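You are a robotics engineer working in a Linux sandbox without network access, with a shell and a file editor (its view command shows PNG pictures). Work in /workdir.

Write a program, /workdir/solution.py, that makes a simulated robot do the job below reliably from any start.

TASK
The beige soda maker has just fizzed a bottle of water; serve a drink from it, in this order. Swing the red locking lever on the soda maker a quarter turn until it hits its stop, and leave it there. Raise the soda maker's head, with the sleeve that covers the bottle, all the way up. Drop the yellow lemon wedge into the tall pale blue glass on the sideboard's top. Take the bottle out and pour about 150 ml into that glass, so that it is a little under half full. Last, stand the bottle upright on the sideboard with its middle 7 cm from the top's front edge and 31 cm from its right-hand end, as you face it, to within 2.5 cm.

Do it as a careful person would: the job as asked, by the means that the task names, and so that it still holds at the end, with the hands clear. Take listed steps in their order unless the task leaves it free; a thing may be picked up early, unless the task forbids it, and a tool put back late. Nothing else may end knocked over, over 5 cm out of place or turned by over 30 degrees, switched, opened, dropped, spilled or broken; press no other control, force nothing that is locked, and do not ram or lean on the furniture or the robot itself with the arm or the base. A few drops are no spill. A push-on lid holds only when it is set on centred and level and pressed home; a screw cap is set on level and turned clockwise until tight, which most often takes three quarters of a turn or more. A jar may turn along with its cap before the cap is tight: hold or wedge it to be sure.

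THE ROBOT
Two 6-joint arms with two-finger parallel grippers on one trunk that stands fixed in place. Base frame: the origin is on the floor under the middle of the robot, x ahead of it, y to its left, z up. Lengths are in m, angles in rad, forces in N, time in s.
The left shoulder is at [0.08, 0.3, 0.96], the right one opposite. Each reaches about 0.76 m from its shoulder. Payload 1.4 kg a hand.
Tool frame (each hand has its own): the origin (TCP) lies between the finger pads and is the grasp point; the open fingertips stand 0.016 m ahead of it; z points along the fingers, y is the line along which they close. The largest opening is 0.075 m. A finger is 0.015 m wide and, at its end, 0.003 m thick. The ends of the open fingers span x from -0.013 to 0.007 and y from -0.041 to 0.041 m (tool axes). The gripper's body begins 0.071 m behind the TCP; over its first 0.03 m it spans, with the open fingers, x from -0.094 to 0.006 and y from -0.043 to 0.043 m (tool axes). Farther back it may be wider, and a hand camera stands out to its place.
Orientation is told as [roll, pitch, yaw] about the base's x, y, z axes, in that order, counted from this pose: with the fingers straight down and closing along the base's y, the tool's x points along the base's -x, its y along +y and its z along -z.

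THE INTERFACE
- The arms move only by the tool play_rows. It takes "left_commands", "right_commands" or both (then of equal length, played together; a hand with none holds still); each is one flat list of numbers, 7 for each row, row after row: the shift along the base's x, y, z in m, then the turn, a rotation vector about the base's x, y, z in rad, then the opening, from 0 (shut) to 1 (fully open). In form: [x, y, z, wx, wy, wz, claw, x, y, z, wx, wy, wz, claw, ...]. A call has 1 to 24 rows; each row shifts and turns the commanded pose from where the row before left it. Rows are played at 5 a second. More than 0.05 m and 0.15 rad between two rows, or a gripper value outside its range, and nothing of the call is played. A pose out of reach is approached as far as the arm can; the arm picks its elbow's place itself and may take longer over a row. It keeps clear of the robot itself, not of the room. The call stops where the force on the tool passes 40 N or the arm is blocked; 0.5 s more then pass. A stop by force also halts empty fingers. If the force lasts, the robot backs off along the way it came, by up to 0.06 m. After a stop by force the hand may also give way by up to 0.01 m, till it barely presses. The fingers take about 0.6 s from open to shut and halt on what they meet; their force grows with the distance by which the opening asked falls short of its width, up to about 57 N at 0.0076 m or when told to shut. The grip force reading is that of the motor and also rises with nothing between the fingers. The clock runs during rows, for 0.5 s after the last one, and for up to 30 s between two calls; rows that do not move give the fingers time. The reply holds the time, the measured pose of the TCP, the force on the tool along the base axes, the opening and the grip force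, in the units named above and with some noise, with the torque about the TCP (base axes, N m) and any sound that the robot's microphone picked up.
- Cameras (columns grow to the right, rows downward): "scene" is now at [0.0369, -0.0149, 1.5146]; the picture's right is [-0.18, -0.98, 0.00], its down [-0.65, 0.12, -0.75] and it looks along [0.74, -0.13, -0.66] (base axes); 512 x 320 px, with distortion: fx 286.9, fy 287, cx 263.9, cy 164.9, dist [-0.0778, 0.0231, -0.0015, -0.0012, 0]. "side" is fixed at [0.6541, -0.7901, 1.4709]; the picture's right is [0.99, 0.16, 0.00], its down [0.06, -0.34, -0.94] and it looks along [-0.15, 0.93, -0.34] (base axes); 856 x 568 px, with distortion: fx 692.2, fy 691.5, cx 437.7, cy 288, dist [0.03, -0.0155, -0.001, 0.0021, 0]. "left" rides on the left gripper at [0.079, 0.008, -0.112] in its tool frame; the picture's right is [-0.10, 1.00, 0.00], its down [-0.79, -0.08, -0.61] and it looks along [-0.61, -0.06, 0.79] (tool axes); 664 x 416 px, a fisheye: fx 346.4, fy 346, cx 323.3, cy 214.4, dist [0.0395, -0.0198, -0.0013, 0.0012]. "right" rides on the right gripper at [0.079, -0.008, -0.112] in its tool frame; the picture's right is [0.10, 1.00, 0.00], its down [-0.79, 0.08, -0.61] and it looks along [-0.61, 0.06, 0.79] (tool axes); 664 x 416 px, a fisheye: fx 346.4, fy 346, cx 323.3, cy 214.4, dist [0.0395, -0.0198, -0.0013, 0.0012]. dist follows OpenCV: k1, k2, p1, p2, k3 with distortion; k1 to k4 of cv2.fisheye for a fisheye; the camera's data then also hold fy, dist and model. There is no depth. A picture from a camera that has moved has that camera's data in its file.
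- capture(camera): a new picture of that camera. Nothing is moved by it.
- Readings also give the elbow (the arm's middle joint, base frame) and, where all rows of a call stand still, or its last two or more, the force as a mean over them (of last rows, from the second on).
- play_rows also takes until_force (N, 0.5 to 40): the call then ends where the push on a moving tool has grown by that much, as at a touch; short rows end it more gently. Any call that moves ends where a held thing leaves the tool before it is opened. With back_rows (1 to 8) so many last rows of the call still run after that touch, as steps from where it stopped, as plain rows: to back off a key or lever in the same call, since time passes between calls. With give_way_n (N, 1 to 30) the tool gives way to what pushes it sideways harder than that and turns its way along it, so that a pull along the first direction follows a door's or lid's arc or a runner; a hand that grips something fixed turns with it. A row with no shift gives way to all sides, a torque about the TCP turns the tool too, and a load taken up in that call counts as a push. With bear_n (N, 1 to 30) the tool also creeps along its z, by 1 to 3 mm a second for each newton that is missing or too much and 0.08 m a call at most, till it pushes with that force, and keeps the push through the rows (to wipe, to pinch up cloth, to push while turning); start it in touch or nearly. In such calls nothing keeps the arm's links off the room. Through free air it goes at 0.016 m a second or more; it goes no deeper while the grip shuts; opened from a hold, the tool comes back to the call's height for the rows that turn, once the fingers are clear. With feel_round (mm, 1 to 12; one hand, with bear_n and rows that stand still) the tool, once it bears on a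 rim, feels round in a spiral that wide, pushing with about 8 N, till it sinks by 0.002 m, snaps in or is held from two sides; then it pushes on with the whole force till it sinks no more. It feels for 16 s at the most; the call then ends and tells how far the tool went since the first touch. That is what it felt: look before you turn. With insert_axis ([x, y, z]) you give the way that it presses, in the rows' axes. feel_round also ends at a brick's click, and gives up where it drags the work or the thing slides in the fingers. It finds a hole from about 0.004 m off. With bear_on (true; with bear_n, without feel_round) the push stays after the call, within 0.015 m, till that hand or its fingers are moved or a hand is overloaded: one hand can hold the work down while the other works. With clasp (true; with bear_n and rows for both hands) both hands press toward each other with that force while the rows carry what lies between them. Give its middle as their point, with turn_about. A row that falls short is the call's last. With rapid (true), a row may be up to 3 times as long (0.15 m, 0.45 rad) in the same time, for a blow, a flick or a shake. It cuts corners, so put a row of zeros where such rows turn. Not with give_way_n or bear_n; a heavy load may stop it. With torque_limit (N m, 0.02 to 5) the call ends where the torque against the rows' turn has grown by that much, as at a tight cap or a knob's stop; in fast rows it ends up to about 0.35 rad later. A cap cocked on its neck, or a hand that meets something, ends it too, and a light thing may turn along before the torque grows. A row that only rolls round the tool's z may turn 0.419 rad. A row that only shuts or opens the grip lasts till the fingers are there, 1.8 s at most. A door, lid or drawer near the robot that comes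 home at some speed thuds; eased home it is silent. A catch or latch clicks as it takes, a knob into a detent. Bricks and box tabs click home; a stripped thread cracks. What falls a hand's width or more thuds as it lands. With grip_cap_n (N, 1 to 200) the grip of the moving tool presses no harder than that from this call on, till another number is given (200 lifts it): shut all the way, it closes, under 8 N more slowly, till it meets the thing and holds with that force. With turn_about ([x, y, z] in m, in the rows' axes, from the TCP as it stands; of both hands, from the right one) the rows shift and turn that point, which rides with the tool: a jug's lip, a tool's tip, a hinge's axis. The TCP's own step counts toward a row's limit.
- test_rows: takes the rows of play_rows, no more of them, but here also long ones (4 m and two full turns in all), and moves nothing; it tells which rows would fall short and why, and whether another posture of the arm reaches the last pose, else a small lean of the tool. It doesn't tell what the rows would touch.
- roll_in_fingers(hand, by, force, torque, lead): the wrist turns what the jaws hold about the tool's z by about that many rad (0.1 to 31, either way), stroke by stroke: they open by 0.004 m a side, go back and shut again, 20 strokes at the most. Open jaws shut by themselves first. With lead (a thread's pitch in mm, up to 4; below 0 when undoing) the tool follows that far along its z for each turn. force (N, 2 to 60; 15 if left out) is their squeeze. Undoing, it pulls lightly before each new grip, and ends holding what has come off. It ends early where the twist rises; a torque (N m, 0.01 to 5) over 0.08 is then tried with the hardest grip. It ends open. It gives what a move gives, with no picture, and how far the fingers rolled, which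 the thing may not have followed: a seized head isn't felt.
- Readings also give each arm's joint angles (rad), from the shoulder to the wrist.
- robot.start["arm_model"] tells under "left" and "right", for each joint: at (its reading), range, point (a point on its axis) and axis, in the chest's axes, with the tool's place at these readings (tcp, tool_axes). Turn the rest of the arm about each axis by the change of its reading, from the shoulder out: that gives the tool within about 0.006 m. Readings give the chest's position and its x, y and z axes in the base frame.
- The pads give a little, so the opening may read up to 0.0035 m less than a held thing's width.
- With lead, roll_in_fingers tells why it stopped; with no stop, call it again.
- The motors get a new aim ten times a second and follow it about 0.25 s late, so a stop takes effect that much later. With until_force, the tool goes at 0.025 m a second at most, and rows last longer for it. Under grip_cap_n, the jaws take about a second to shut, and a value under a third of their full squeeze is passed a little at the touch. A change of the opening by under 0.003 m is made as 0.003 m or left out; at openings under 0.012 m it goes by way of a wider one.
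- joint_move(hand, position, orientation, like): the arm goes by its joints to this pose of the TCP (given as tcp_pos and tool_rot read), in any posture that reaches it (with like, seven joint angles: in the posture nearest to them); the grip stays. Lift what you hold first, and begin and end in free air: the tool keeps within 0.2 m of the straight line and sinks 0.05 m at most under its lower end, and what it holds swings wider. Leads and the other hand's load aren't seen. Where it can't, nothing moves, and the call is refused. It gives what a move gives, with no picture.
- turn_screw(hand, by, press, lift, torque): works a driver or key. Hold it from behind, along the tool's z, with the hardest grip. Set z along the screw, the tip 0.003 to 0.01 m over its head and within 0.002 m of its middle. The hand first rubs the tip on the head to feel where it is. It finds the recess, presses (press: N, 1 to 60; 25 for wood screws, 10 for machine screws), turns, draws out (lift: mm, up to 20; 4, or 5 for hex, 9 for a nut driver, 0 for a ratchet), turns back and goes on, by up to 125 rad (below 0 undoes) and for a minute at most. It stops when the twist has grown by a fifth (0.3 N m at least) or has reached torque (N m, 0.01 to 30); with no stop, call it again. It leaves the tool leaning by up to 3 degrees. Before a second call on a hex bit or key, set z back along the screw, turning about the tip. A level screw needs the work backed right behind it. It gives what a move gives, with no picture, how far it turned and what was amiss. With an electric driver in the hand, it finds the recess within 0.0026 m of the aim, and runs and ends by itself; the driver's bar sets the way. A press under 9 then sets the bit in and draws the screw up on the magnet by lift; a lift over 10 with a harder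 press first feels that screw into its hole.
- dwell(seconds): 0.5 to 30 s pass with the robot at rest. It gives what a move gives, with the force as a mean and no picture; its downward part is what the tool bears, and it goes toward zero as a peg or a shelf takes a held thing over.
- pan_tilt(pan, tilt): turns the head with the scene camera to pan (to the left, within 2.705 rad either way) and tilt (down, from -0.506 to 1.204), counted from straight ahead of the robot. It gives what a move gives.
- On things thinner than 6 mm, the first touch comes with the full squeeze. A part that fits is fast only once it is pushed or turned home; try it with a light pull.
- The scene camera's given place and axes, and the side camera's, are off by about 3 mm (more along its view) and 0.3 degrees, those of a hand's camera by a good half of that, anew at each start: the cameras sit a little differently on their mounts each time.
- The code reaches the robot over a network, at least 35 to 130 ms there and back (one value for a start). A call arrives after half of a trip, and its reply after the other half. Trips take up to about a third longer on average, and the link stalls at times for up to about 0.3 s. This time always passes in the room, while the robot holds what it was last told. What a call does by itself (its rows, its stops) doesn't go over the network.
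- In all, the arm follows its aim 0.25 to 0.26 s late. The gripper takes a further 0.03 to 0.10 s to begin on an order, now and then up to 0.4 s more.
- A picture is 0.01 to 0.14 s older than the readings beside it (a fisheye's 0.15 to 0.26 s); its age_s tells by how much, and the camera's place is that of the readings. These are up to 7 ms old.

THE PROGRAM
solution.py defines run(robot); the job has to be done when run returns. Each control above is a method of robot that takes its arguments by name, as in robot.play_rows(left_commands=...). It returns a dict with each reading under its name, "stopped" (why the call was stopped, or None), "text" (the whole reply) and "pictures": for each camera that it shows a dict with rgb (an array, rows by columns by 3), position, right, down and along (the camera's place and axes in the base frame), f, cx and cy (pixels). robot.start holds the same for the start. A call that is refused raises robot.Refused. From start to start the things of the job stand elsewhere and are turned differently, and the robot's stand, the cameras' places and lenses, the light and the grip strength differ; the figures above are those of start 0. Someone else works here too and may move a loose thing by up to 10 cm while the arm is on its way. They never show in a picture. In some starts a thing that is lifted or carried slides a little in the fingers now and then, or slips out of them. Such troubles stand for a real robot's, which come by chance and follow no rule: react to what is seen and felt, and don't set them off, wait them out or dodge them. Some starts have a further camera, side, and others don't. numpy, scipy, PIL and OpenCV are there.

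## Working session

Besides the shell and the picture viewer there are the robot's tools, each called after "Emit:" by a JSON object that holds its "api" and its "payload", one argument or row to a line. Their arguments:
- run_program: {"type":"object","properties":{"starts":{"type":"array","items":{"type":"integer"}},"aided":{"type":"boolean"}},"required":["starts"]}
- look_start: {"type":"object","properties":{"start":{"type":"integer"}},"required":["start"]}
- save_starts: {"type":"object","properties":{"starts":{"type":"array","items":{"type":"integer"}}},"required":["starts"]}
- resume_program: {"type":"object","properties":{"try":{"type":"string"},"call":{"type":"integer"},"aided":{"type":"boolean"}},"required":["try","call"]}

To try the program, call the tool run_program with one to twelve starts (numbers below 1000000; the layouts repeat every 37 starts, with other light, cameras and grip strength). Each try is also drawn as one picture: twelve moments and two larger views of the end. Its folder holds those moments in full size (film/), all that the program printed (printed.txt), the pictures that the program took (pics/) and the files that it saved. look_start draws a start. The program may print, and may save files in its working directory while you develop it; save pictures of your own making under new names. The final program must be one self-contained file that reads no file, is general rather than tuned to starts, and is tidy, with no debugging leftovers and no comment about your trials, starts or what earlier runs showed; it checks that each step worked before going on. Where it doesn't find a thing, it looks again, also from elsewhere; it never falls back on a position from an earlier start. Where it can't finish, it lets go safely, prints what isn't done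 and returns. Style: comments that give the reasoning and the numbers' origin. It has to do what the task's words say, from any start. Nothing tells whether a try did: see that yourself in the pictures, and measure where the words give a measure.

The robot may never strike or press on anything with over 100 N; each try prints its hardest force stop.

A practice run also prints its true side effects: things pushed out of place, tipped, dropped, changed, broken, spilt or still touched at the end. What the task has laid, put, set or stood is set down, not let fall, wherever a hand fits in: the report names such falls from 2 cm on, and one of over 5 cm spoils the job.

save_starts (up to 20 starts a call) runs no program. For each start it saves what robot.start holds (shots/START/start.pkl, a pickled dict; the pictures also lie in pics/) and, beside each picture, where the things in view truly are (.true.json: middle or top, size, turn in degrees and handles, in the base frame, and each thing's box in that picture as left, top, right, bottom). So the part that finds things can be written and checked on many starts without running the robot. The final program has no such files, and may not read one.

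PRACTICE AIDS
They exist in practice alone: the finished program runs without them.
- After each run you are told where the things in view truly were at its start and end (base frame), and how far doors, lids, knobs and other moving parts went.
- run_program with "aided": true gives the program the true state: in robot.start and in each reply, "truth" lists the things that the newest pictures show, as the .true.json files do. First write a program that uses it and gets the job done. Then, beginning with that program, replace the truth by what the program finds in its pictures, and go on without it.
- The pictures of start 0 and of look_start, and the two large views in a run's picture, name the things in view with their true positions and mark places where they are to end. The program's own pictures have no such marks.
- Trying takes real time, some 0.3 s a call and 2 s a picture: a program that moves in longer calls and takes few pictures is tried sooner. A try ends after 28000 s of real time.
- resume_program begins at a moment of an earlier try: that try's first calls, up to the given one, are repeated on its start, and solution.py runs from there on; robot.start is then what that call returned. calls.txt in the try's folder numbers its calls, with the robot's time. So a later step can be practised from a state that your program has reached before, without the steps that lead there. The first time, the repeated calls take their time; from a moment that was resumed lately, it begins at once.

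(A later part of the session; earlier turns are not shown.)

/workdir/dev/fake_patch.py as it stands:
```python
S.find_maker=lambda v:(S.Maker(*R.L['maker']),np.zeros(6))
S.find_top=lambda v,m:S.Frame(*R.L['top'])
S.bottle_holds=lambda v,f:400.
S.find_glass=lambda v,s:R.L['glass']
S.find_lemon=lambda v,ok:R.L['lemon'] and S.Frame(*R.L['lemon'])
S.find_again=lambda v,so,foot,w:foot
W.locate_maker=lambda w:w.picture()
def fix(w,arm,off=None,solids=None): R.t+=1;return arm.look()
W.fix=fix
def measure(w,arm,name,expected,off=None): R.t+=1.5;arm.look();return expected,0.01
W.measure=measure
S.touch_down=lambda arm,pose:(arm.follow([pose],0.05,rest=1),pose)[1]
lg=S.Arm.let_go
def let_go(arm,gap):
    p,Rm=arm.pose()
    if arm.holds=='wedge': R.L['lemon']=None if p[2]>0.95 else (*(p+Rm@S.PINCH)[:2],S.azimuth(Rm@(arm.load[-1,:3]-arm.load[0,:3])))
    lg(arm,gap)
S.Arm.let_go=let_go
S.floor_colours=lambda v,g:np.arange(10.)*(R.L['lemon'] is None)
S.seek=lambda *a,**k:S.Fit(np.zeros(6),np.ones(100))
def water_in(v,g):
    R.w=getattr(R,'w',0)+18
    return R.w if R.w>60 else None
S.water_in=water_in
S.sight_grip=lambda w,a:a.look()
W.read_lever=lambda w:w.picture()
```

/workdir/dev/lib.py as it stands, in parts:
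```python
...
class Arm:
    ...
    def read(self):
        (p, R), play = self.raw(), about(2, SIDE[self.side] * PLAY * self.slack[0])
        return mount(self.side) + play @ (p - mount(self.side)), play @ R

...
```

```bash
cd /workdir; cat /tmp/sumf.py; python3 /tmp/sumf.py plan_pick | cut -c1-150; python3 /tmp/sumf.py plan_pour | cut -c1-130 | awk 'NR%1==0' | head -45; cat dev/fake.py | head -70
```

```text
import pickle,sys
for pat in sys.argv[1:]:
    print('==',pat)
    for i in range(37):
        _,log=pickle.load(open(f'/tmp/track{i}.pkl','rb'))
        print('%2d'%i,' || '.join(l.strip()[len(pat)+1:] for l in log if l.strip().startswith(pat)))
== plan_pick
 0 r c0.64 room 20 spare 42 az 18 pitch -30 wyaw -31 roll 21 gap 0.054 width=0.014
 1 l c0.32 room 33 spare 27 az 7 pitch -55 wyaw 6 roll -23 gap 0.054 width=0.014
 2 l c0.10 room 39 spare 108 az 19 pitch -55 wyaw 7 roll -10 gap 0.054 width=0.014
 3 l c0.11 room 39 spare 110 az 23 pitch -55 wyaw 7 roll -10 gap 0.054 width=0.014
 4 l c0.20 room 39 spare 112 az -8 pitch -55 wyaw 7 roll -10 gap 0.054 width=0.014
 5 l c0.42 room 22 spare 60 az -74 pitch -55 wyaw -28 roll 65 gap 0.054 width=0.014
 6 r c0.44 room 20 spare 33 az 53 pitch -30 wyaw -0 roll 0 gap 0.054 width=0.014
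 7 l c0.23 room 39 spare 42 az -3 pitch -55 wyaw 6 roll -9 gap 0.054 width=0.014
 8 l c1.38 room 12 spare 10 az -23 pitch -42 wyaw -8 roll 22 gap 0.054 width=0.014
 9 l c0.40 room 38 spare 40 az 11 pitch -85 wyaw -1 roll -84 gap 0.054 width=0.014
10 l c0.93 room 20 spare 11 az -39 pitch -30 wyaw -21 roll 13 gap 0.054 width=0.014
11 l c0.49 room 39 spare 103 az -42 pitch -55 wyaw -19 roll 30 gap 0.054 width=0.014
12 l c0.91 room 23 spare 26 az -59 pitch -30 wyaw -49 roll 56 gap 0.054 width=0.014
13 l c0.27 room 43 spare 47 az 55 pitch -70 wyaw 15 roll -64 gap 0.054 width=0.014
14 r c0.21 room 30 spare 70 az 8 pitch -42 wyaw -18 roll 17 gap 0.054 width=0.014
15 r c0.47 room 20 spare 24 az 26 pitch -30 wyaw -21 roll 13 gap 0.054 width=0.014
16 l c0.71 room 29 spare 96 az -39 pitch -55 wyaw -19 roll 29 gap 0.054 width=0.014
17 r c1.15 room 12 spare 25 az 5 pitch -30 wyaw -40 roll 44 gap 0.054 width=0.014
18 l c0.12 room 39 spare 104 az 2 pitch -55 wyaw 13 roll -19 gap 0.054 width=0.014
19 l c0.69 room 24 spare 53 az -37 pitch -70 wyaw -9 roll 72 gap 0.054 width=0.014
20 r c0.37 room 22 spare 36 az -34 pitch -55 wyaw -18 roll 43 gap 0.054 width=0.014
21 l c1.01 room 12 spare 13 az -23 pitch -42 wyaw -8 roll 22 gap 0.054 width=0.014
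22 l c0.17 room 30 spare 113 az 6 pitch -42 wyaw 9 roll -8 gap 0.054 width=0.014
23 r c0.67 room 10 spare 32 az 10 pitch -30 wyaw -31 roll 21 gap 0.054 width=0.014
24 l c0.42 room 31 spare 43 az 38 pitch -70 wyaw 15 roll -79 gap 0.054 width=0.014
25 l c0.72 room 33 spare 12 az -7 pitch -55 wyaw 6 roll -23 gap 0.054 width=0.014
26 l c2.97 room 18 spare 75 az 55 pitch -55 wyaw 28 roll -65 gap 0.054 width=0.014 || r c0.26 room 39 spare 73 az 37 pitch -55 wyaw 0 roll -0 gap 0.05
27 l c0.33 room 48 spare 34 az -2 pitch -85 wyaw 0 roll -95 gap 0.054 width=0.014 || l c0.36 room 45 spare 28 az -32 pitch -85 wyaw -1 roll 75 gap 0.0
28 l c1.42 room 7 spare 107 az 3 pitch -30 wyaw 23 roll -14 gap 0.075 width=0.044
29 l c0.25 room 39 spare 90 az -37 pitch -55 wyaw -24 roll 40 gap 0.054 width=0.014
30 r c0.36 room 20 spare 53 az 48 pitch -30 wyaw -0 roll 0 gap 0.054 width=0.014
31 l c0.14 room 39 spare 98 az 11 pitch -55 wyaw 19 roll -29 gap 0.054 width=0.014
32 r c0.21 room 30 spare 46 az 33 pitch -42 wyaw -9 roll 8 gap 0.054 width=0.014
33 l c1.18 room 12 spare 8 az -23 pitch -42 wyaw -8 roll 22 gap 0.054 width=0.014
34 l c0.83 room 12 spare 22 az -23 pitch -42 wyaw -8 roll 22 gap 0.054 width=0.014
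35 l c0.35 room 38 spare 37 az -63 pitch -55 wyaw -28 roll 65 gap 0.054 width=0.014
36 l c0.34 room 25 spare 74 az -42 pitch -55 wyaw -28 roll 65 gap 0.054 width=0.014
== plan_pour
 0 r c0.18 room 42 spare 45 az 19 pitch 8 wyaw 13 roll 2 gap 0.035 hand=1
 1 l c0.08 room 42 spare 45 az -32 pitch 8 wyaw -23 roll -3 gap 0.035 hand=-1
 2 l c0.18 room 42 spare 45 az -36 pitch 8 wyaw 16 roll 2 gap 0.035 hand=1
 3 l c0.20 room 42 spare 45 az -40 pitch 8 wyaw 15 roll 2 gap 0.035 hand=1
 4 l c0.17 room 42 spare 45 az -37 pitch 8 wyaw 14 roll 2 gap 0.035 hand=1
 5 r c0.07 room 42 spare 45 az 22 pitch 8 wyaw -19 roll -3 gap 0.035 hand=-1
 6 r c0.17 room 42 spare 45 az 18 pitch 8 wyaw 14 roll 2 gap 0.035 hand=1
 7 r c0.07 room 42 spare 45 az 14 pitch 8 wyaw -23 roll -3 gap 0.035 hand=-1
 8 l c0.30 room 41 spare 28 az -49 pitch 8 wyaw -1 roll -0 gap 0.035 hand=1
 9 l c0.18 room 42 spare 45 az -31 pitch 8 wyaw 14 roll 2 gap 0.035 hand=1
10 r c0.18 room 42 spare 33 az 5 pitch 8 wyaw -34 roll -5 gap 0.035 hand=-1
11 l c0.38 room 42 spare 23 az -47 pitch 8 wyaw -1 roll -0 gap 0.035 hand=1
12 r c0.13 room 35 spare 52 az 22 pitch 8 wyaw -4 roll -1 gap 0.035 hand=-1
13 l c0.19 room 42 spare 45 az -35 pitch 8 wyaw 16 roll 2 gap 0.035 hand=1
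14 r c0.15 room 42 spare 45 az 10 pitch 8 wyaw 15 roll 2 gap 0.035 hand=1
15 r c0.17 room 42 spare 45 az 17 pitch 8 wyaw 15 roll 2 gap 0.035 hand=1
16 r c0.16 room 42 spare 45 az 13 pitch 8 wyaw 16 roll 2 gap 0.035 hand=1
17 r c0.17 room 42 spare 45 az 8 pitch 8 wyaw 15 roll 2 gap 0.035 hand=1
18 l c0.14 room 42 spare 45 az -44 pitch 8 wyaw -16 roll -2 gap 0.035 hand=-1
19 l c0.19 room 42 spare 45 az -37 pitch 8 wyaw 14 roll 2 gap 0.035 hand=1
20 r c0.14 room 42 spare 45 az -35 pitch 8 wyaw 21 roll 3 gap 0.035 hand=1
21 l c0.08 room 42 spare 45 az -37 pitch 8 wyaw -22 roll -3 gap 0.035 hand=-1
22 l c0.16 room 42 spare 45 az -41 pitch 8 wyaw 16 roll 2 gap 0.035 hand=1
23 r c0.17 room 42 spare 45 az 12 pitch 8 wyaw 17 roll 2 gap 0.035 hand=1
24 l c0.15 room 42 spare 45 az -35 pitch 8 wyaw 19 roll 3 gap 0.035 hand=1
25 l c0.10 room 42 spare 45 az -61 pitch 8 wyaw -15 roll -2 gap 0.035 hand=-1
26 r c0.19 room 42 spare 45 az 18 pitch 8 wyaw 13 roll 2 gap 0.035 hand=1
27 l c0.19 room 42 spare 45 az -35 pitch 8 wyaw 16 roll 2 gap 0.035 hand=1
28 l c0.19 room 42 spare 45 az -35 pitch 8 wyaw 13 roll 2 gap 0.035 hand=1
29 r c0.11 room 42 spare 52 az 30 pitch 8 wyaw -4 roll -1 gap 0.035 hand=-1
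30 r c0.08 room 42 spare 45 az 13 pitch 8 wyaw -23 roll -3 gap 0.035 hand=-1
31 l c0.19 room 42 spare 45 az -42 pitch 8 wyaw 17 roll 2 gap 0.035 hand=1
32 r c0.11 room 42 spare 45 az 4 pitch 8 wyaw -19 roll -3 gap 0.035 hand=-1
33 l c0.17 room 42 spare 45 az -45 pitch 8 wyaw 17 roll 2 gap 0.035 hand=1
34 l c0.11 room 42 spare 52 az -32 pitch 8 wyaw -5 roll -1 gap 0.035 hand=-1
35 l c0.08 room 42 spare 45 az -44 pitch 8 wyaw -19 roll -3 gap 0.035 hand=-1
36 l c0.20 room 42 spare 45 az -39 pitch 8 wyaw 18 roll 3 gap 0.035 hand=1
# development only: kinematic stand-in, finders fed by the truth
import sys,time,pickle,traceback,json,glob
sys.path[:0]=['/workdir','/workdir/dev']
import numpy as np, geo
import importlib.util
spec=importlib.util.spec_from_file_location('S','/tmp/final.py');S=importlib.util.module_from_spec(spec);spec.loader.exec_module(S)
np.set_printoptions(precision=3,suppress=True,linewidth=220)
LAY=pickle.load(open('/workdir/dev/layouts.pkl','rb'))
STEPS=('park','stand_off','approach','swing_lever','squeeze_head','lift_head','face_maker','pick_lemon','drop_lemon','take_bottle','tilt_to','pour','stand_bottle','lay_lemon_down')
class Robot:
    class Refused(Exception): pass
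    def __init__(s,i):
        s.start=pickle.load(open(f'/workdir/shots/{i}/start.pkl','rb'));s.t=0;s.calls=0;s.pics=0;s.L=dict(LAY[i%37]);s.track=[];s.step='';s.log=[]
        s.state={k:v for k,v in s.start.items() if k!='pictures'}
    def reply(s):
        s.calls+=1;s.t+=0.12
        for a in s.work.arms:
            p,R=a.goal;k=a.side;pl=S.about(2,-S.SIDE[k]*S.PLAY*a.slack[0]);p,R=S.mount(k)+pl@(p-S.mount(k)),pl@R
            s.state[k+'_tcp_pos']=list(p);s.state[k+'_tool_rot']=list(S.Rotation.from_matrix(R@S.FINGERS_DOWN).as_euler('xyz'))
            g=a.opening*S.FULL_GAP
            if a.opening==0: g={'squeeze_head':0.042,'pick_lemon':0.013,'take_bottle':0.034}.get(s.inside(('squeeze_head','pick_lemon','take_bottle')),s.state[k+'_finger_gap'] if len(a.load) else 0)
            if a.opening==0 and s.inside(('pick_lemon',)): g=s.work.pick.width
            s.state[k+'_finger_gap']=g
            s.track.append((s.t,k,p,R,g,len(a.load)))
        s.state.update(time_s=s.t,stopped=None,text='heard: click' if s.inside(('lift_head',)) else '')
        return dict(s.state)
    def inside(s,names):
        f=sys._getframe()
        while f:
            if f.f_code.co_name in names: return f.f_code.co_name
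            f=f.f_back
    def play_rows(s,left_commands=None,right_commands=None,**kw):
        c=np.array(left_commands or right_commands).reshape(-1,7)
        assert len(c)<=24 and np.linalg.norm(c[:,:3],axis=1).max()<=0.05 and np.linalg.norm(c[:,3:6],axis=1).max()<=0.15
        k='left' if left_commands else 'right';p,Rm=s.told[k];P=[]
        for row in c: p=p+row[:3];Rm=S.turn(row[3:6])@Rm;P.append((p,Rm))
        s.told[k]=(p,Rm);s.check(k,P)
        s.t+=0.2*len(c)+0.5;return s.reply()
    def check(s,k,P):
        Q,sp=S.joints_for(k,P)
        if sp.min()<0.004: s.bad.append(f"reach {sp.min()*1000:.0f} {s.inside(STEPS)}");s.log.append(f'      REACH {k} {sp.min():.4f} {s.inside(STEPS)} {Q[sp.argmin()]}')
    def joint_move(s,hand,**kw):
        s.told[hand]=next(a for a in s.work.arms if a.side==hand).told;s.check(hand,[s.told[hand]]);s.t+=1.2;return s.reply()
    def dwell(s,seconds): s.t+=seconds;return s.reply()
    def pan_tilt(s,**kw): s.t+=1;return s.reply()
    def capture(s,camera):
        s.pics+=1;s.t+=0.5
        return {'pictures':{camera:s.start['pictures'].get(camera,s.start['pictures']['scene'])}}
W=S.Workplace
init=W.__init__
def init2(w,robot): init(w,robot);robot.work=w;robot.told={a.side:a.told for a in w.arms};global R;R=robot
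W.__init__=init2
exec(open('/workdir/dev/fake_patch.py').read())
def timed(name):
    f=getattr(S,name)
    def g(*a,**k):
        t=time.process_time();top=not R.inside_plan;R.inside_plan=True
        try: r=f(*a,**k)
        finally:
            if top: R.inside_plan=False
        if top:
            dt=time.process_time()-t;R.cpu[name]=R.cpu.get(name,0)+dt;R.t+=dt
            if name!='find_way': R.log.append(f"   {name} "+(f"{r.arm.side[0]} c{r.cost:.2f} room {r.room*1000:.0f} spare {r.spare*1000:.0f} "+describe(r) if r else 'NONE'))
            elif r is None: R.log.append('   find_way NONE '+str([np.round(S.stance_of(a[0].side,[x])[0],2) for x in a[1:3]]))
        return r
    setattr(S,name,g)
def describe(r):
    p,Rm=r.poses[0];z=Rm[:,2];st=S.stance_of(r.arm.side,[r.poses[0]])[0]
    return f"az {np.degrees(S.azimuth(z)):.0f} pitch {np.degrees(np.arcsin(z[2])):.0f} wyaw {np.degrees(st[4]):.0f} roll {np.degrees(st[5]):.0f} gap {r.gap:.3f} "+' '.join(f"{k}={np.round(getattr(r,k),3)}" for k in('margin','width','hand') if hasattr(r,k))+(f' F {np.linalg.norm(r.pushes,axis=1).round(1)}' if hasattr(r,'pushes') else '')+(f" end {np.degrees(r.angles[-1]):.0f}" if hasattr(r,'angles') else '')
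for n in dir(S):
```

Emit:
{"api": "run_program", "payload": {
  "starts": [3,8,21,34,28,27,5,17,12,19],
  "aided": true
}}

```text
start 3: the program ran to its end; ended at 261 s after 179 calls; force stops 0; side effects: none; picture: runs/044_start3/film.png
truly, at the start (base frame, m): soda maker catch middle [0.706, 0.083, 1.176], turned to 0.0 degrees (shut 0.0, open 90.0); soda maker head middle [0.657, 0.136, 1.132], slid to 0.135 (shut 0.0, open 0.138); lemon wedge middle [0.507, 0.403, 0.867], turned 25.0 degrees; tall glass middle [0.531, -0.095, 0.925], turned -147.0 degrees; soda bottle middle [0.656, 0.136, 0.989], turned 180.0 degrees; filter spigot middle [0.644, 0.396, 1.044], turned to 0.0 degrees (shut 0.0, open 60.0); linen cupboard drawer middle [0.624, 0.1, 0.733], slid to 0.0 (shut 0.0, open 0.304); water filter middle [0.734, 0.396, 0.99], turned -90.0 degrees; dispenser knob middle [0.606, 0.62, 1.026], turned to 0.0 degrees (shut 0.0, open 360.0); fizz button middle [0.661, 0.136, 1.159], slid to -0.0 (shut 0.0, open 0.003); soda maker middle [0.701, 0.136, 1.08], turned -90.0 degrees; cereal dispenser middle [0.676, 0.62, 1.035], turned -90.0 degrees; filter reservoir middle [0.756, 0.396, 1.145], turned -90.0 degrees
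truly, at the end (base frame, m): soda maker catch middle [0.699, 0.078, 1.176], turned to 89.9 degrees (shut 0.0, open 90.0); soda maker head middle [0.654, 0.137, 1.267], slid to 0.0001 (shut 0.0, open 0.138); lemon wedge middle [0.536, -0.091, 0.876], turned -29.0 degrees; tall glass middle [0.531, -0.095, 0.925], turned -147.0 degrees; soda bottle middle [0.515, 0.07, 0.975], turned 169.0 degrees; sideboard top [0.511, 0.76, 0.86], turned -180.0 degrees; dispenser knob middle [0.606, 0.62, 1.026], turned to 0.0 degrees (shut 0.0, open 360.0); ice button middle [0.502, 0.91, 0.96], slid to -0.0 (shut 0.0, open 0.003); filter spigot middle [0.644, 0.396, 1.044], turned to 0.0 degrees (shut 0.0, open 60.0)
truly, parts that move: soda maker catch turns from 0 (shut) to 90 (open) degrees: 0 at the start, 0 to 90 on the way, 89.9 at the end; soda maker head slides from 0 (shut) to 138 (open) mm: 135 at the start, 0 to 135 on the way, 0.1 at the end; filter spigot turns from 0 (shut) to 60 (open) degrees: 0 at the start, 0 to 0 on the way, 0 at the end; linen cupboard drawer slides from 0 (shut) to 304 (open) mm: 0 at the start, 0 to 0 on the way, 0 at the end; dispenser knob turns from 0 (shut) to 360 (open) degrees: 0 at the start, 0 to 0 on the way, 0 at the end; fizz button slides from 0 (shut) to 3 (open) mm: -0 at the start, -0 to -0 on the way, -0 at the end; ice button slides from 0 (shut) to 3 (open) mm: -0 at the start, -0 to -0 on the way, -0 at the end; china cupboard drawer slides from 0 (shut) to 304 (open) mm: 0 at the start, 0 to 0 on the way, 0 at the end
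swing27<71> swing_lever!(the lever didn't go far enough) swing79<90> squee102<90> lift_135 serve_lemon!(the lemon wedge isn't where it was seen) serve188 pour_240 put_b260 | seen 150 ml, bottle 399 -> 251 w1230

start 8: the program ran to its end; ended at 111 s after 83 calls; force stops 0; side effects: none; picture: runs/044_start8/film.png
truly, at the start (base frame, m): soda maker catch middle [0.669, -0.079, 1.176], turned to 0.0 degrees (shut 0.0, open 90.0); soda maker head middle [0.671, -0.007, 1.132], slid to 0.135 (shut 0.0, open 0.138); lemon wedge middle [0.704, 0.148, 0.867], turned 135.0 degrees; tall glass middle [0.623, -0.159, 0.925], turned 64.0 degrees; soda bottle middle [0.671, -0.006, 0.989], turned 135.0 degrees; sideboard top [0.969, 0.671, 0.86], turned 135.0 degrees; lid middle [0.566, -0.212, 0.868], turned 135.0 degrees; linen cupboard drawer middle [0.583, 0.124, 0.733], slid to 0.0 (shut 0.0, open 0.304); soda maker middle [0.702, -0.038, 1.08], turned -135.0 degrees
truly, at the end (base frame, m): soda maker catch middle [0.66, -0.08, 1.176], turned to 90.0 degrees (shut 0.0, open 90.0); soda maker head middle [0.668, -0.007, 1.267], slid to 0.0 (shut 0.0, open 0.138); lemon wedge middle [0.783, 0.184, 0.867], turned 116.0 degrees; tall glass middle [0.623, -0.159, 0.925], turned 64.0 degrees; soda bottle middle [0.667, -0.006, 0.989], turned 136.0 degrees; sideboard top [0.969, 0.671, 0.86], turned 135.0 degrees
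truly, parts that move: soda maker catch turns from 0 (shut) to 90 (open) degrees: 0 at the start, 0 to 90 on the way, 90 at the end; soda maker head slides from 0 (shut) to 138 (open) mm: 135 at the start, 0 to 135 on the way, 0 at the end; linen cupboard drawer slides from 0 (shut) to 304 (open) mm: 0 at the start, 0 to 0 on the way, 0 at the end; fizz button slides from 0 (shut) to 3 (open) mm: -0 at the start, -0 to -0 on the way, -0 at the end; filter spigot turns from 0 (shut) to 60 (open) degrees: 0 at the start, 0 to 0 on the way, 0 at the end; dispenser knob turns from 0 (shut) to 360 (open) degrees: 0 at the start, 0 to 0 on the way, 0 at the end
Given up, because no hand gets at the lemon wedge.
Not done: drop the lemon wedge into the glass.
Not done: pour the drink.
Not done: stand the bottle in its place.
swing23<90> squee48<90> lift_82 serve_lemon!(the lemon wedge isn't where it was seen) serve_lemon!(no hand gets at the lemon wedge) serve_lemon!(no hand gets at the lemon wedge) serve_lemon!(no hand gets at the lemon wedge) serve_lemon!(no hand gets at the lemon wedge) serve_lemon!(no hand gets at the lemon wedge) serve_lemon!(no hand gets at the lemon wedge) w394

start 21: the program ran to its end; ended at 178 s after 131 calls; force stops 0; side effects: none; picture: runs/044_start21/film.png
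truly, at the start (base frame, m): soda maker catch middle [0.666, -0.077, 1.176], turned to 0.0 degrees (shut 0.0, open 90.0); soda maker head middle [0.669, -0.005, 1.132], slid to 0.135 (shut 0.0, open 0.138); lemon wedge middle [0.702, 0.151, 0.867], turned 135.0 degrees; tall glass middle [0.436, 0.014, 0.925], turned -10.0 degrees; soda bottle middle [0.669, -0.004, 0.989], turned 135.0 degrees; sideboard top [0.969, 0.671, 0.86], turned 135.0 degrees; lid middle [0.566, -0.212, 0.868], turned 135.0 degrees; linen cupboard drawer middle [0.583, 0.124, 0.733], slid to 0.0 (shut 0.0, open 0.304); soda maker middle [0.7, -0.036, 1.08], turned -135.0 degrees
truly, at the end (base frame, m): soda maker catch middle [0.656, -0.077, 1.176], turned to 90.0 degrees (shut 0.0, open 90.0); soda maker head middle [0.662, -0.004, 1.267], slid to 0.0001 (shut 0.0, open 0.138); lemon wedge middle [0.431, 0.002, 0.876], turned -2.0 degrees; tall glass middle [0.435, 0.014, 0.925], turned -10.0 degrees; soda bottle middle [0.48, 0.168, 0.975], turned 148.0 degrees; sideboard top [0.969, 0.671, 0.86], turned 135.0 degrees
truly, parts that move: soda maker catch turns from 0 (shut) to 90 (open) degrees: 0 at the start, 0 to 90 on the way, 90 at the end; soda maker head slides from 0 (shut) to 138 (open) mm: 135 at the start, 0 to 135 on the way, 0.1 at the end; linen cupboard drawer slides from 0 (shut) to 304 (open) mm: 0 at the start, 0 to 0 on the way, 0 at the end; fizz button slides from 0 (shut) to 3 (open) mm: -0 at the start, -0 to -0 on the way, -0 at the end; filter spigot turns from 0 (shut) to 60 (open) degrees: 0 at the start, 0 to 0 on the way, 0 at the end; dispenser knob turns from 0 (shut) to 360 (open) degrees: 0 at the start, 0 to 0 on the way, 0 at the end
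swing24<90> squee46<90> lift_82 serve122 pour_165 put_b177 | seen 150 ml, bottle 387 -> 253 w1008

start 34: the program ran to its end; ended at 205 s after 137 calls; force stops 0; side effects: none; picture: runs/044_start34/film.png
truly, at the start (base frame, m): soda maker catch middle [0.658, -0.069, 1.176], turned to 0.0 degrees (shut 0.0, open 90.0); soda maker head middle [0.661, 0.004, 1.132], slid to 0.135 (shut 0.0, open 0.138); lemon wedge middle [0.694, 0.159, 0.867], turned 135.0 degrees; tall glass middle [0.441, -0.049, 0.925], turned -102.0 degrees; soda bottle middle [0.66, 0.004, 0.989], turned 135.0 degrees; sideboard top [0.969, 0.671, 0.86], turned 135.0 degrees; lid middle [0.566, -0.212, 0.868], turned 135.0 degrees; linen cupboard drawer middle [0.583, 0.124, 0.733], slid to 0.0 (shut 0.0, open 0.304); soda maker middle [0.692, -0.028, 1.08], turned -135.0 degrees
truly, at the end (base frame, m): soda maker catch middle [0.65, -0.068, 1.176], turned to 90.0 degrees (shut 0.0, open 90.0); soda maker head middle [0.659, 0.005, 1.267], slid to 0.0001 (shut 0.0, open 0.138); lemon wedge middle [0.443, -0.051, 0.876], turned 144.0 degrees; tall glass middle [0.441, -0.049, 0.925], turned -101.0 degrees; soda bottle middle [0.479, 0.172, 0.975], turned 147.0 degrees; sideboard top [0.969, 0.671, 0.86], turned 135.0 degrees
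truly, parts that move: soda maker catch turns from 0 (shut) to 90 (open) degrees: 0 at the start, 0 to 90 on the way, 90 at the end; soda maker head slides from 0 (shut) to 138 (open) mm: 135 at the start, 0 to 135 on the way, 0.1 at the end; linen cupboard drawer slides from 0 (shut) to 304 (open) mm: 0 at the start, 0 to 0 on the way, 0 at the end; fizz button slides from 0 (shut) to 3 (open) mm: -0 at the start, -0 to -0 on the way, -0 at the end; filter spigot turns from 0 (shut) to 60 (open) degrees: 0 at the start, 0 to 0 on the way, 0 at the end; dispenser knob turns from 0 (shut) to 360 (open) degrees: 0 at the start, 0 to 0 on the way, 0 at the end
swing_lever!(the lever didn't go far enough) swing59<90> squee89<90> lift_121 serve154 pour_191 put_b205 | seen 144 ml, bottle 389 -> 251 w1002

start 28: the program ran to its end; ended at 277 s after 221 calls; force stops 0; side effects: none; picture: runs/044_start28/film.png
truly, at the start (base frame, m): soda maker catch middle [0.706, 0.047, 1.176], turned to 0.0 degrees (shut 0.0, open 90.0); soda maker head middle [0.657, 0.1, 1.132], slid to 0.135 (shut 0.0, open 0.138); lemon wedge middle [0.563, 0.143, 0.867], turned 94.0 degrees; tall glass middle [0.631, -0.101, 0.925], turned -98.0 degrees; soda bottle middle [0.656, 0.1, 0.989], turned 180.0 degrees; filter spigot middle [0.644, 0.36, 1.044], turned to 0.0 degrees (shut 0.0, open 60.0); linen cupboard drawer middle [0.624, 0.05, 0.733], slid to 0.0 (shut 0.0, open 0.304); dispenser knob middle [0.606, 0.57, 1.026], turned to 0.0 degrees (shut 0.0, open 360.0); water filter middle [0.734, 0.36, 0.99], turned -90.0 degrees; cereal dispenser middle [0.676, 0.57, 1.035], turned -90.0 degrees; fizz button middle [0.661, 0.1, 1.159], slid to -0.0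 (shut 0.0, open 0.003); filter reservoir middle [0.756, 0.36, 1.145], turned -90.0 degrees; soda maker middle [0.701, 0.1, 1.08], turned -90.0 degrees
truly, at the end (base frame, m): soda maker catch middle [0.7, 0.042, 1.176], turned to 90.0 degrees (shut 0.0, open 90.0); soda maker head middle [0.655, 0.1, 1.267], slid to 0.0001 (shut 0.0, open 0.138); lemon wedge middle [0.634, -0.105, 0.876], turned 119.0 degrees; tall glass middle [0.631, -0.101, 0.925], turned -98.0 degrees; soda bottle middle [0.532, 0.015, 0.975], turned 165.0 degrees; sideboard top [0.511, 0.71, 0.86], turned -180.0 degrees; dispenser knob middle [0.606, 0.57, 1.026], turned to 0.0 degrees (shut 0.0, open 360.0); filter spigot middle [0.644, 0.36, 1.044], turned to 0.0 degrees (shut 0.0, open 60.0); cereal dispenser middle [0.676, 0.57, 1.035], turned -90.0 degrees
truly, parts that move: soda maker catch turns from 0 (shut) to 90 (open) degrees: 0 at the start, 0 to 90 on the way, 90 at the end; soda maker head slides from 0 (shut) to 138 (open) mm: 135 at the start, 0 to 135 on the way, 0.1 at the end; filter spigot turns from 0 (shut) to 60 (open) degrees: 0 at the start, 0 to 0 on the way, 0 at the end; linen cupboard drawer slides from 0 (shut) to 304 (open) mm: 0 at the start, 0 to 0 on the way, 0 at the end; dispenser knob turns from 0 (shut) to 360 (open) degrees: 0 at the start, 0 to 0 on the way, 0 at the end; fizz button slides from 0 (shut) to 3 (open) mm: -0 at the start, -0 to -0 on the way, -0 at the end; ice button slides from 0 (shut) to 3 (open) mm: -0 at the start, -0 to -0 on the way, -0 at the end
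swing21<90> squee42<90> lift_79 serve_lemon!(the fingers missed the lemon wedge) serve_lemon!(the left hand was stopped: stopped in row 6 (left hand): the held thing left the tool; the commanded pose is now the measured one) serve_lemon!(the lemon wedge slipped out) serve_lemon!(the lemon wedge isn't where it was seen) serve199 pour_258 put_b277 | seen 163 ml, bottle 404 -> 222 w1410

start 27: the program ran to its end; ended at 697 s after 884 calls; force stops 0; side effects: spilled 310 ml or g; something was spilt; picture: runs/044_start27/film.png
truly, at the start (base frame, m): soda maker catch middle [0.757, 0.117, 1.176], turned to 0.0 degrees (shut 0.0, open 90.0); soda maker head middle [0.708, 0.17, 1.132], slid to 0.135 (shut 0.0, open 0.138); lemon wedge middle [0.517, 0.205, 0.867], turned 89.0 degrees; tall glass middle [0.552, -0.04, 0.925], turned -84.0 degrees; soda bottle middle [0.707, 0.17, 0.989], turned 180.0 degrees; sideboard top [0.511, 0.86, 0.86], turned -180.0 degrees; linen cupboard drawer middle [0.624, 0.2, 0.733], slid to 0.0 (shut 0.0, open 0.304); filter spigot middle [0.695, 0.43, 1.044], turned to 0.0 degrees (shut 0.0, open 60.0); fizz button middle [0.712, 0.17, 1.159], slid to -0.0 (shut 0.0, open 0.003); water filter middle [0.785, 0.43, 0.99], turned -90.0 degrees
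truly, at the end (base frame, m): soda maker catch middle [0.751, 0.112, 1.176], turned to 89.1 degrees (shut 0.0, open 90.0); soda maker head middle [0.706, 0.17, 1.267], slid to 0.0002 (shut 0.0, open 0.138); tall glass middle [0.555, -0.038, 0.925], turned -93.0 degrees; soda bottle middle [0.512, 0.022, 0.978], turned 172.0 degrees; sideboard top [0.511, 0.86, 0.86], turned -180.0 degrees; dispenser knob middle [0.606, 0.72, 1.026], turned to 0.0 degrees (shut 0.0, open 360.0)
truly, parts that move: soda maker catch turns from 0 (shut) to 90 (open) degrees: 0 at the start, 0 to 90 on the way, 89.1 at the end; soda maker head slides from 0 (shut) to 138 (open) mm: 135 at the start, 0 to 135 on the way, 0.2 at the end; linen cupboard drawer slides from 0 (shut) to 304 (open) mm: 0 at the start, 0 to 0 on the way, 0 at the end; filter spigot turns from 0 (shut) to 60 (open) degrees: 0 at the start, 0 to 0 on the way, 0 at the end; fizz button slides from 0 (shut) to 3 (open) mm: -0 at the start, -0 to -0 on the way, -0 at the end; dispenser knob turns from 0 (shut) to 360 (open) degrees: 0 at the start, 0 to 0 on the way, 0 at the end
Given up, because the bottle isn't to be seen.
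Not done: pour the drink.
Not done: stand the bottle in its place.
swing40<54> swing59<90> squee83<89> lift_122 serve_lemon!(the left hand has no clear way) serve_lemon!(the left hand has no clear way) serve176 pour_drink!(the left hand was stopped: stopped in row 15 (left hand): the held thing left the tool; the commanded pose is now the measured one) pour_drink!(the right arm can't go there: it found no way there; nothing moved) pour_drink!(the right arm can't go there: it found no way there; nothing moved) pour_drink!(too little water shows in the glass) pour_drink!(the glass isn't where it was seen) pour_drink!(too little water shows in the glass) pour_drink!(the bottle isn't to be seen) | seen 93 ml, bottle 401 -> None w7511

start 5: the program ran to its end; ended at 236 s after 196 calls; force stops 0; side effects: none; picture: runs/044_start5/film.png
truly, at the start (base frame, m): soda maker catch middle [0.706, 0.006, 1.176], turned to 0.0 degrees (shut 0.0, open 90.0); soda maker head middle [0.657, 0.059, 1.132], slid to 0.135 (shut 0.0, open 0.138); lemon wedge middle [0.529, 0.091, 0.867], turned 88.0 degrees; tall glass middle [0.546, -0.105, 0.925], turned 180.0 degrees; soda bottle middle [0.656, 0.059, 0.989], turned 180.0 degrees; filter spigot middle [0.644, 0.319, 1.044], turned to 0.0 degrees (shut 0.0, open 60.0); linen cupboard drawer middle [0.624, 0.15, 0.733], slid to 0.0 (shut 0.0, open 0.304); water filter middle [0.734, 0.319, 0.99], turned -90.0 degrees; filter reservoir middle [0.756, 0.319, 1.145], turned -90.0 degrees; fizz button middle [0.661, 0.059, 1.159], slid to -0.0 (shut 0.0, open 0.003)
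truly, at the end (base frame, m): soda maker catch middle [0.699, 0.001, 1.176], turned to 90.0 degrees (shut 0.0, open 90.0); soda maker head middle [0.654, 0.06, 1.267], slid to 0.0001 (shut 0.0, open 0.138); lemon wedge middle [0.553, -0.093, 0.876], turned -50.0 degrees; tall glass middle [0.546, -0.105, 0.925], turned 179.0 degrees; soda bottle middle [0.522, 0.126, 0.975], turned 172.0 degrees; filter spigot middle [0.644, 0.319, 1.044], turned to 0.0 degrees (shut 0.0, open 60.0); cereal dispenser middle [0.676, 0.67, 1.035], turned -90.0 degrees
truly, parts that move: soda maker catch turns from 0 (shut) to 90 (open) degrees: 0 at the start, 0 to 90 on the way, 90 at the end; soda maker head slides from 0 (shut) to 138 (open) mm: 135 at the start, 0 to 135 on the way, 0.1 at the end; filter spigot turns from 0 (shut) to 60 (open) degrees: 0 at the start, 0 to 0 on the way, 0 at the end; linen cupboard drawer slides from 0 (shut) to 304 (open) mm: 0 at the start, 0 to 0 on the way, 0 at the end; fizz button slides from 0 (shut) to 3 (open) mm: -0 at the start, -0 to -0 on the way, -0 at the end; dispenser knob turns from 0 (shut) to 360 (open) degrees: 0 at the start, 0 to 0 on the way, 0 at the end
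swing26<90> squee49<90> lift_84 serve121 pour_191 put_b208 put_b236 | seen 156 ml, bottle 409 -> 239 w1456

start 17: the program ran to its end; ended at 187 s after 149 calls; force stops 0; side effects: none; picture: runs/044_start17/film.png
truly, at the start (base frame, m): soda maker catch middle [0.706, -0.071, 1.176], turned to 0.0 degrees (shut 0.0, open 90.0); soda maker head middle [0.657, -0.018, 1.132], slid to 0.135 (shut 0.0, open 0.138); lemon wedge middle [0.524, 0.161, 0.867], turned 155.0 degrees; tall glass middle [0.674, -0.216, 0.925], turned -112.0 degrees; soda bottle middle [0.656, -0.018, 0.989], turned 180.0 degrees; sideboard top [0.511, 0.71, 0.86], turned -180.0 degrees; filter spigot middle [0.644, 0.242, 1.044], turned to 0.0 degrees (shut 0.0, open 60.0); linen cupboard drawer middle [0.624, 0.05, 0.733], slid to 0.0 (shut 0.0, open 0.304); dispenser knob middle [0.606, 0.57, 1.026], turned to 0.0 degrees (shut 0.0, open 360.0); water filter middle [0.734, 0.242, 0.99], turned -90.0 degrees; cereal dispenser middle [0.676, 0.57, 1.035], turned -90.0 degrees; filter reservoir middle [0.756, 0.242, 1.145], turned -90.0 degrees
truly, at the end (base frame, m): soda maker catch middle [0.7, -0.077, 1.176], turned to 90.0 degrees (shut 0.0, open 90.0); soda maker head middle [0.653, -0.021, 1.267], slid to 0.0001 (shut 0.0, open 0.138); lemon wedge middle [0.67, -0.221, 0.876], turned 22.0 degrees; tall glass middle [0.674, -0.216, 0.925], turned -112.0 degrees; soda bottle middle [0.522, 0.018, 0.975], turned -161.0 degrees; sideboard top [0.511, 0.71, 0.86], turned -180.0 degrees; dispenser knob middle [0.606, 0.57, 1.026], turned to 0.0 degrees (shut 0.0, open 360.0); cereal dispenser middle [0.676, 0.57, 1.035], turned -90.0 degrees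; filter spigot middle [0.644, 0.242, 1.044], turned to 0.0 degrees (shut 0.0, open 60.0)
truly, parts that move: soda maker catch turns from 0 (shut) to 90 (open) degrees: 0 at the start, 0 to 90 on the way, 90 at the end; soda maker head slides from 0 (shut) to 138 (open) mm: 135 at the start, 0 to 135 on the way, 0.1 at the end; filter spigot turns from 0 (shut) to 60 (open) degrees: 0 at the start, 0 to 0 on the way, 0 at the end; linen cupboard drawer slides from 0 (shut) to 304 (open) mm: 0 at the start, 0 to 0 on the way, 0 at the end; dispenser knob turns from 0 (shut) to 360 (open) degrees: 0 at the start, 0 to 0 on the way, 0 at the end; ice button slides from 0 (shut) to 3 (open) mm: -0 at the start, -0 to -0 on the way, -0 at the end; fizz button slides from 0 (shut) to 3 (open) mm: -0 at the start, -0 to -0 on the way, -0 at the end
swing22<90> squee42<90> lift_75 serve112 pour_drink!(the right hand was stopped: stopped in row 15 (right hand): the arm was blocked; the commanded pose is now the measured one) pour_165 put_b186 | seen 145 ml, bottle 404 -> 253 w1071

start 12: the program ran to its end; ended at 203 s after 148 calls; force stops 0; side effects: none; picture: runs/044_start12/film.png
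truly, at the start (base frame, m): soda maker catch middle [0.688, -0.098, 1.176], turned to 0.0 degrees (shut 0.0, open 90.0); soda maker head middle [0.691, -0.025, 1.132], slid to 0.135 (shut 0.0, open 0.138); lemon wedge middle [0.678, 0.201, 0.867], turned 106.0 degrees; tall glass middle [0.595, -0.182, 0.925], turned 84.0 degrees; soda bottle middle [0.691, -0.025, 0.989], turned 135.0 degrees; sideboard top [1.04, 0.53, 0.86], turned 135.0 degrees; lid middle [0.636, -0.354, 0.868], turned 135.0 degrees; linen cupboard drawer middle [0.653, -0.017, 0.733], slid to 0.0 (shut 0.0, open 0.304)
truly, at the end (base frame, m): soda maker catch middle [0.678, -0.097, 1.176], turned to 90.0 degrees (shut 0.0, open 90.0); soda maker head middle [0.685, -0.024, 1.267], slid to 0.0001 (shut 0.0, open 0.138); lemon wedge middle [0.592, -0.186, 0.876], turned 2.0 degrees; tall glass middle [0.595, -0.182, 0.925], turned 84.0 degrees; soda bottle middle [0.555, 0.025, 0.975], turned 141.0 degrees; sideboard top [1.04, 0.53, 0.86], turned 135.0 degrees
truly, parts that move: soda maker catch turns from 0 (shut) to 90 (open) degrees: 0 at the start, 0 to 90 on the way, 90 at the end; soda maker head slides from 0 (shut) to 138 (open) mm: 135 at the start, 0 to 135 on the way, 0.1 at the end; linen cupboard drawer slides from 0 (shut) to 304 (open) mm: 0 at the start, 0 to 0 on the way, 0 at the end; fizz button slides from 0 (shut) to 3 (open) mm: -0 at the start, -0 to -0 on the way, -0 at the end; filter spigot turns from 0 (shut) to 60 (open) degrees: 0 at the start, 0 to 0 on the way, 0 at the end; dispenser knob turns from 0 (shut) to 360 (open) degrees: 0 at the start, 0 to 0 on the way, 0 at the end
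swing29<90> squee48<90> lift_83 serve119 pour_160 put_b174 put_b202 | seen 157 ml, bottle 394 -> 234 w1110

start 19: the program ran to its end; ended at 199 s after 119 calls; force stops 0; side effects: none; picture: runs/044_start19/film.png
truly, at the start (base frame, m): soda maker catch middle [0.706, 0.066, 1.176], turned to 0.0 degrees (shut 0.0, open 90.0); soda maker head middle [0.657, 0.119, 1.132], slid to 0.135 (shut 0.0, open 0.138); lemon wedge middle [0.561, 0.235, 0.867], turned 89.0 degrees; tall glass middle [0.58, -0.09, 0.925], turned 2.0 degrees; soda bottle middle [0.656, 0.119, 0.989], turned 180.0 degrees; filter spigot middle [0.644, 0.379, 1.044], turned to 0.0 degrees (shut 0.0, open 60.0); linen cupboard drawer middle [0.624, 0.1, 0.733], slid to 0.0 (shut 0.0, open 0.304); water filter middle [0.734, 0.379, 0.99], turned -90.0 degrees; dispenser knob middle [0.606, 0.62, 1.026], turned to 0.0 degrees (shut 0.0, open 360.0); fizz button middle [0.661, 0.119, 1.159], slid to -0.0 (shut 0.0, open 0.003); soda maker middle [0.701, 0.119, 1.08], turned -90.0 degrees; filter reservoir middle [0.756, 0.379, 1.145], turned -90.0 degrees; cereal dispenser middle [0.676, 0.62, 1.035], turned -90.0 degrees
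truly, at the end (base frame, m): soda maker catch middle [0.698, 0.06, 1.176], turned to 90.0 degrees (shut 0.0, open 90.0); soda maker head middle [0.653, 0.118, 1.267], slid to 0.0 (shut 0.0, open 0.138); lemon wedge middle [0.653, 0.262, 0.867], turned 96.0 degrees; tall glass middle [0.58, -0.09, 0.925], turned 2.0 degrees; soda bottle middle [0.653, 0.118, 0.989], turned -180.0 degrees; dispenser knob middle [0.606, 0.62, 1.026], turned to 0.0 degrees (shut 0.0, open 360.0); filter spigot middle [0.644, 0.379, 1.044], turned to 0.0 degrees (shut 0.0, open 60.0); cereal dispenser middle [0.676, 0.62, 1.035], turned -90.0 degrees
truly, parts that move: soda maker catch turns from 0 (shut) to 90 (open) degrees: 0 at the start, 0 to 90 on the way, 90 at the end; soda maker head slides from 0 (shut) to 138 (open) mm: 135 at the start, 0 to 135 on the way, 0 at the end; filter spigot turns from 0 (shut) to 60 (open) degrees: 0 at the start, 0 to 0 on the way, 0 at the end; linen cupboard drawer slides from 0 (shut) to 304 (open) mm: 0 at the start, 0 to 0 on the way, 0 at the end; dispenser knob turns from 0 (shut) to 360 (open) degrees: 0 at the start, 0 to 0 on the way, 0 at the end; fizz button slides from 0 (shut) to 3 (open) mm: -0 at the start, -0 to -0 on the way, -0 at the end; ice button slides from 0 (shut) to 3 (open) mm: -0 at the start, -0 to -0 on the way, -0 at the end
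Given up, because no hand gets at the lemon wedge.
Not done: drop the lemon wedge into the glass.
Not done: pour the drink.
Not done: stand the bottle in its place.
swing26<65> swing_lever!(the lever didn't go far enough) swing_lever!(the lever didn't go far enough) swing110<90> squee136<90> lift_168 serve_lemon!(the lemon wedge isn't where it was seen) serve_lemon!(no hand gets at the lemon wedge) serve_lemon!(no hand gets at the lemon wedge) serve_lemon!(no hand gets at the lemon wedge) serve_lemon!(no hand gets at the lemon wedge) serve_lemon!(no hand gets at the lemon wedge) serve_lemon!(no hand gets at the lemon wedge) w689
```

```bash
cd /workdir; cat > dev/moves.py <<'EOF'
import glob,re,numpy as np
for f in sorted(glob.glob('/workdir/runs/0[2-9]*/log.txt')):
    L=open(f).read().split('\n');last={};ev=[]
    for l in L:
        for n in('wedge','glass','bottle'):
            m=re.search(n+r' \[\s*(-?\d+)\s+(-?\d+)\s+(-?\d+)\]',l)
            if m and '|' in l or (m and 'START' in l):
                p=np.array(m.groups(),int)
                if n in last and np.linalg.norm(p-last[n])>20 and abs(p[2]-last[n][2])<3: ev.append(f"{n} {last[n][:2]}->{p[:2]} d{np.linalg.norm(p-last[n]):.0f} {l[:12]} {l[l.find(']')+1:][:60].strip()}")
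                last[n]=p
    full=any('serve_lemon' in l for l in L)
    if full: print(f.split('/')[-2],' ;; '.join(ev)[:330])
EOF
python3 dev/moves.py
```

```text
036_start0 wedge [495 181]->[545 166] d52 [55 110s w32 TROUBLE serve_lemon the lemon wedge isn't where it was seen
036_start1 bottle [538 153]->[486 168] d54 [180 217s w1 find_again [491 169 860] | lever 85 pivot [632 -50] lif
036_start10 bottle [590 -20]->[560 -44] d38 [148 199s w9 find_again [567 -40 860] | lever 89 pivot [ 719 -285] l
036_start14 wedge [ 671 -191]->[ 640 -161] d43 [150 191s w8 find_again [614  35 860] | lever 90 pivot [ 758 -126] l ;; glass [ 669 -195]->[ 636 -160] d48 [150 191s w8 find_again [614  35 860] | lever 90 pivot [ 758 -126] l ;; bottle [604  38]->[560  19] d48 [169 215s w9 find_again [570  17 860] | lever 90 pivot [ 758 -126] l
036_start2 
036_start23 
039_start0 
039_start1 
039_start14 
039_start23 
039_start5 
042_start10 
042_start14 
042_start20 bottle [ 431 -325]->[ 409 -320] d23 [169 213s w1 find_again [ 411 -320  860] | lever 90 pivot [ 582 -568
042_start26 bottle [656 147]->[654 119] d28 [36 66s w217 fit_moving score 0.37 n 458 shift [ 0  3 -8] turn [ 2. ;; bottle [654 116]->[679 122] d26 [142 281s w1 fit_moving score 0.75 n 505 shift [-25 -13   3] turn [- ;; wedge [559 347]->[574 326] d26 [211 399s w2 TROUBLE serve_lemon the fingers missed the lemon wedge | le ;; wedge [574 326]-
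042_start3 
042_start33 bottle [669  -7]->[ 385 -181] d333 [127 168s w9 END pour_drink | lever 90 pivot [665 -84] lift 135 wedge [4
042_start7 wedge [611 171]->[554 141] d64 [49 86s w281 TROUBLE serve_lemon the lemon wedge isn't where it was seen
044_start12 bottle [581  34]->[555  25] d28 [147 202s w1 find_again [562  26 860] | lever 90 pivot [ 681 -100] l
044_start17 
044_start19 wedge [561 235]->[633 256] d75 [90 180s w60 TROUBLE serve_lemon the lemon wedge isn't where it was seen ;; wedge [633 256]->[653 262] d21 [93 187s w62 locate_maker [ 702   62 1185] 0.4 | lever 90 pivot [703
044_start21 
044_start27 bottle [460  21]->[ 547 -160] d201 [617 519s w5 TROUBLE pour_drink too little water shows in the glass | le ;; bottle [ 506 -151]->[451 -16] d146 [836 654s w6 TROUBLE pour_drink too little water shows in the glass | le
044_start28 wedge [566 136]->[557 194] d59 [98 154s w51 TROUBLE serve_lemon the lemon wedge isn't where it was seen
044_start3 wedge [507 403]->[493 326] d78 [81 148s w48 TROUBLE serve_lemon the lemon wedge isn't where it was seen
044_start34 
044_start5 bottle [591 176]->[522 126] d85 [195 236s w1 find_again [530 127 860] | lever 90 pivot [703   1] lif
044_start8 wedge [704 148]->[783 184] d87 [54 94s w310 TROUBLE serve_lemon the lemon wedge isn't where it was seen
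```

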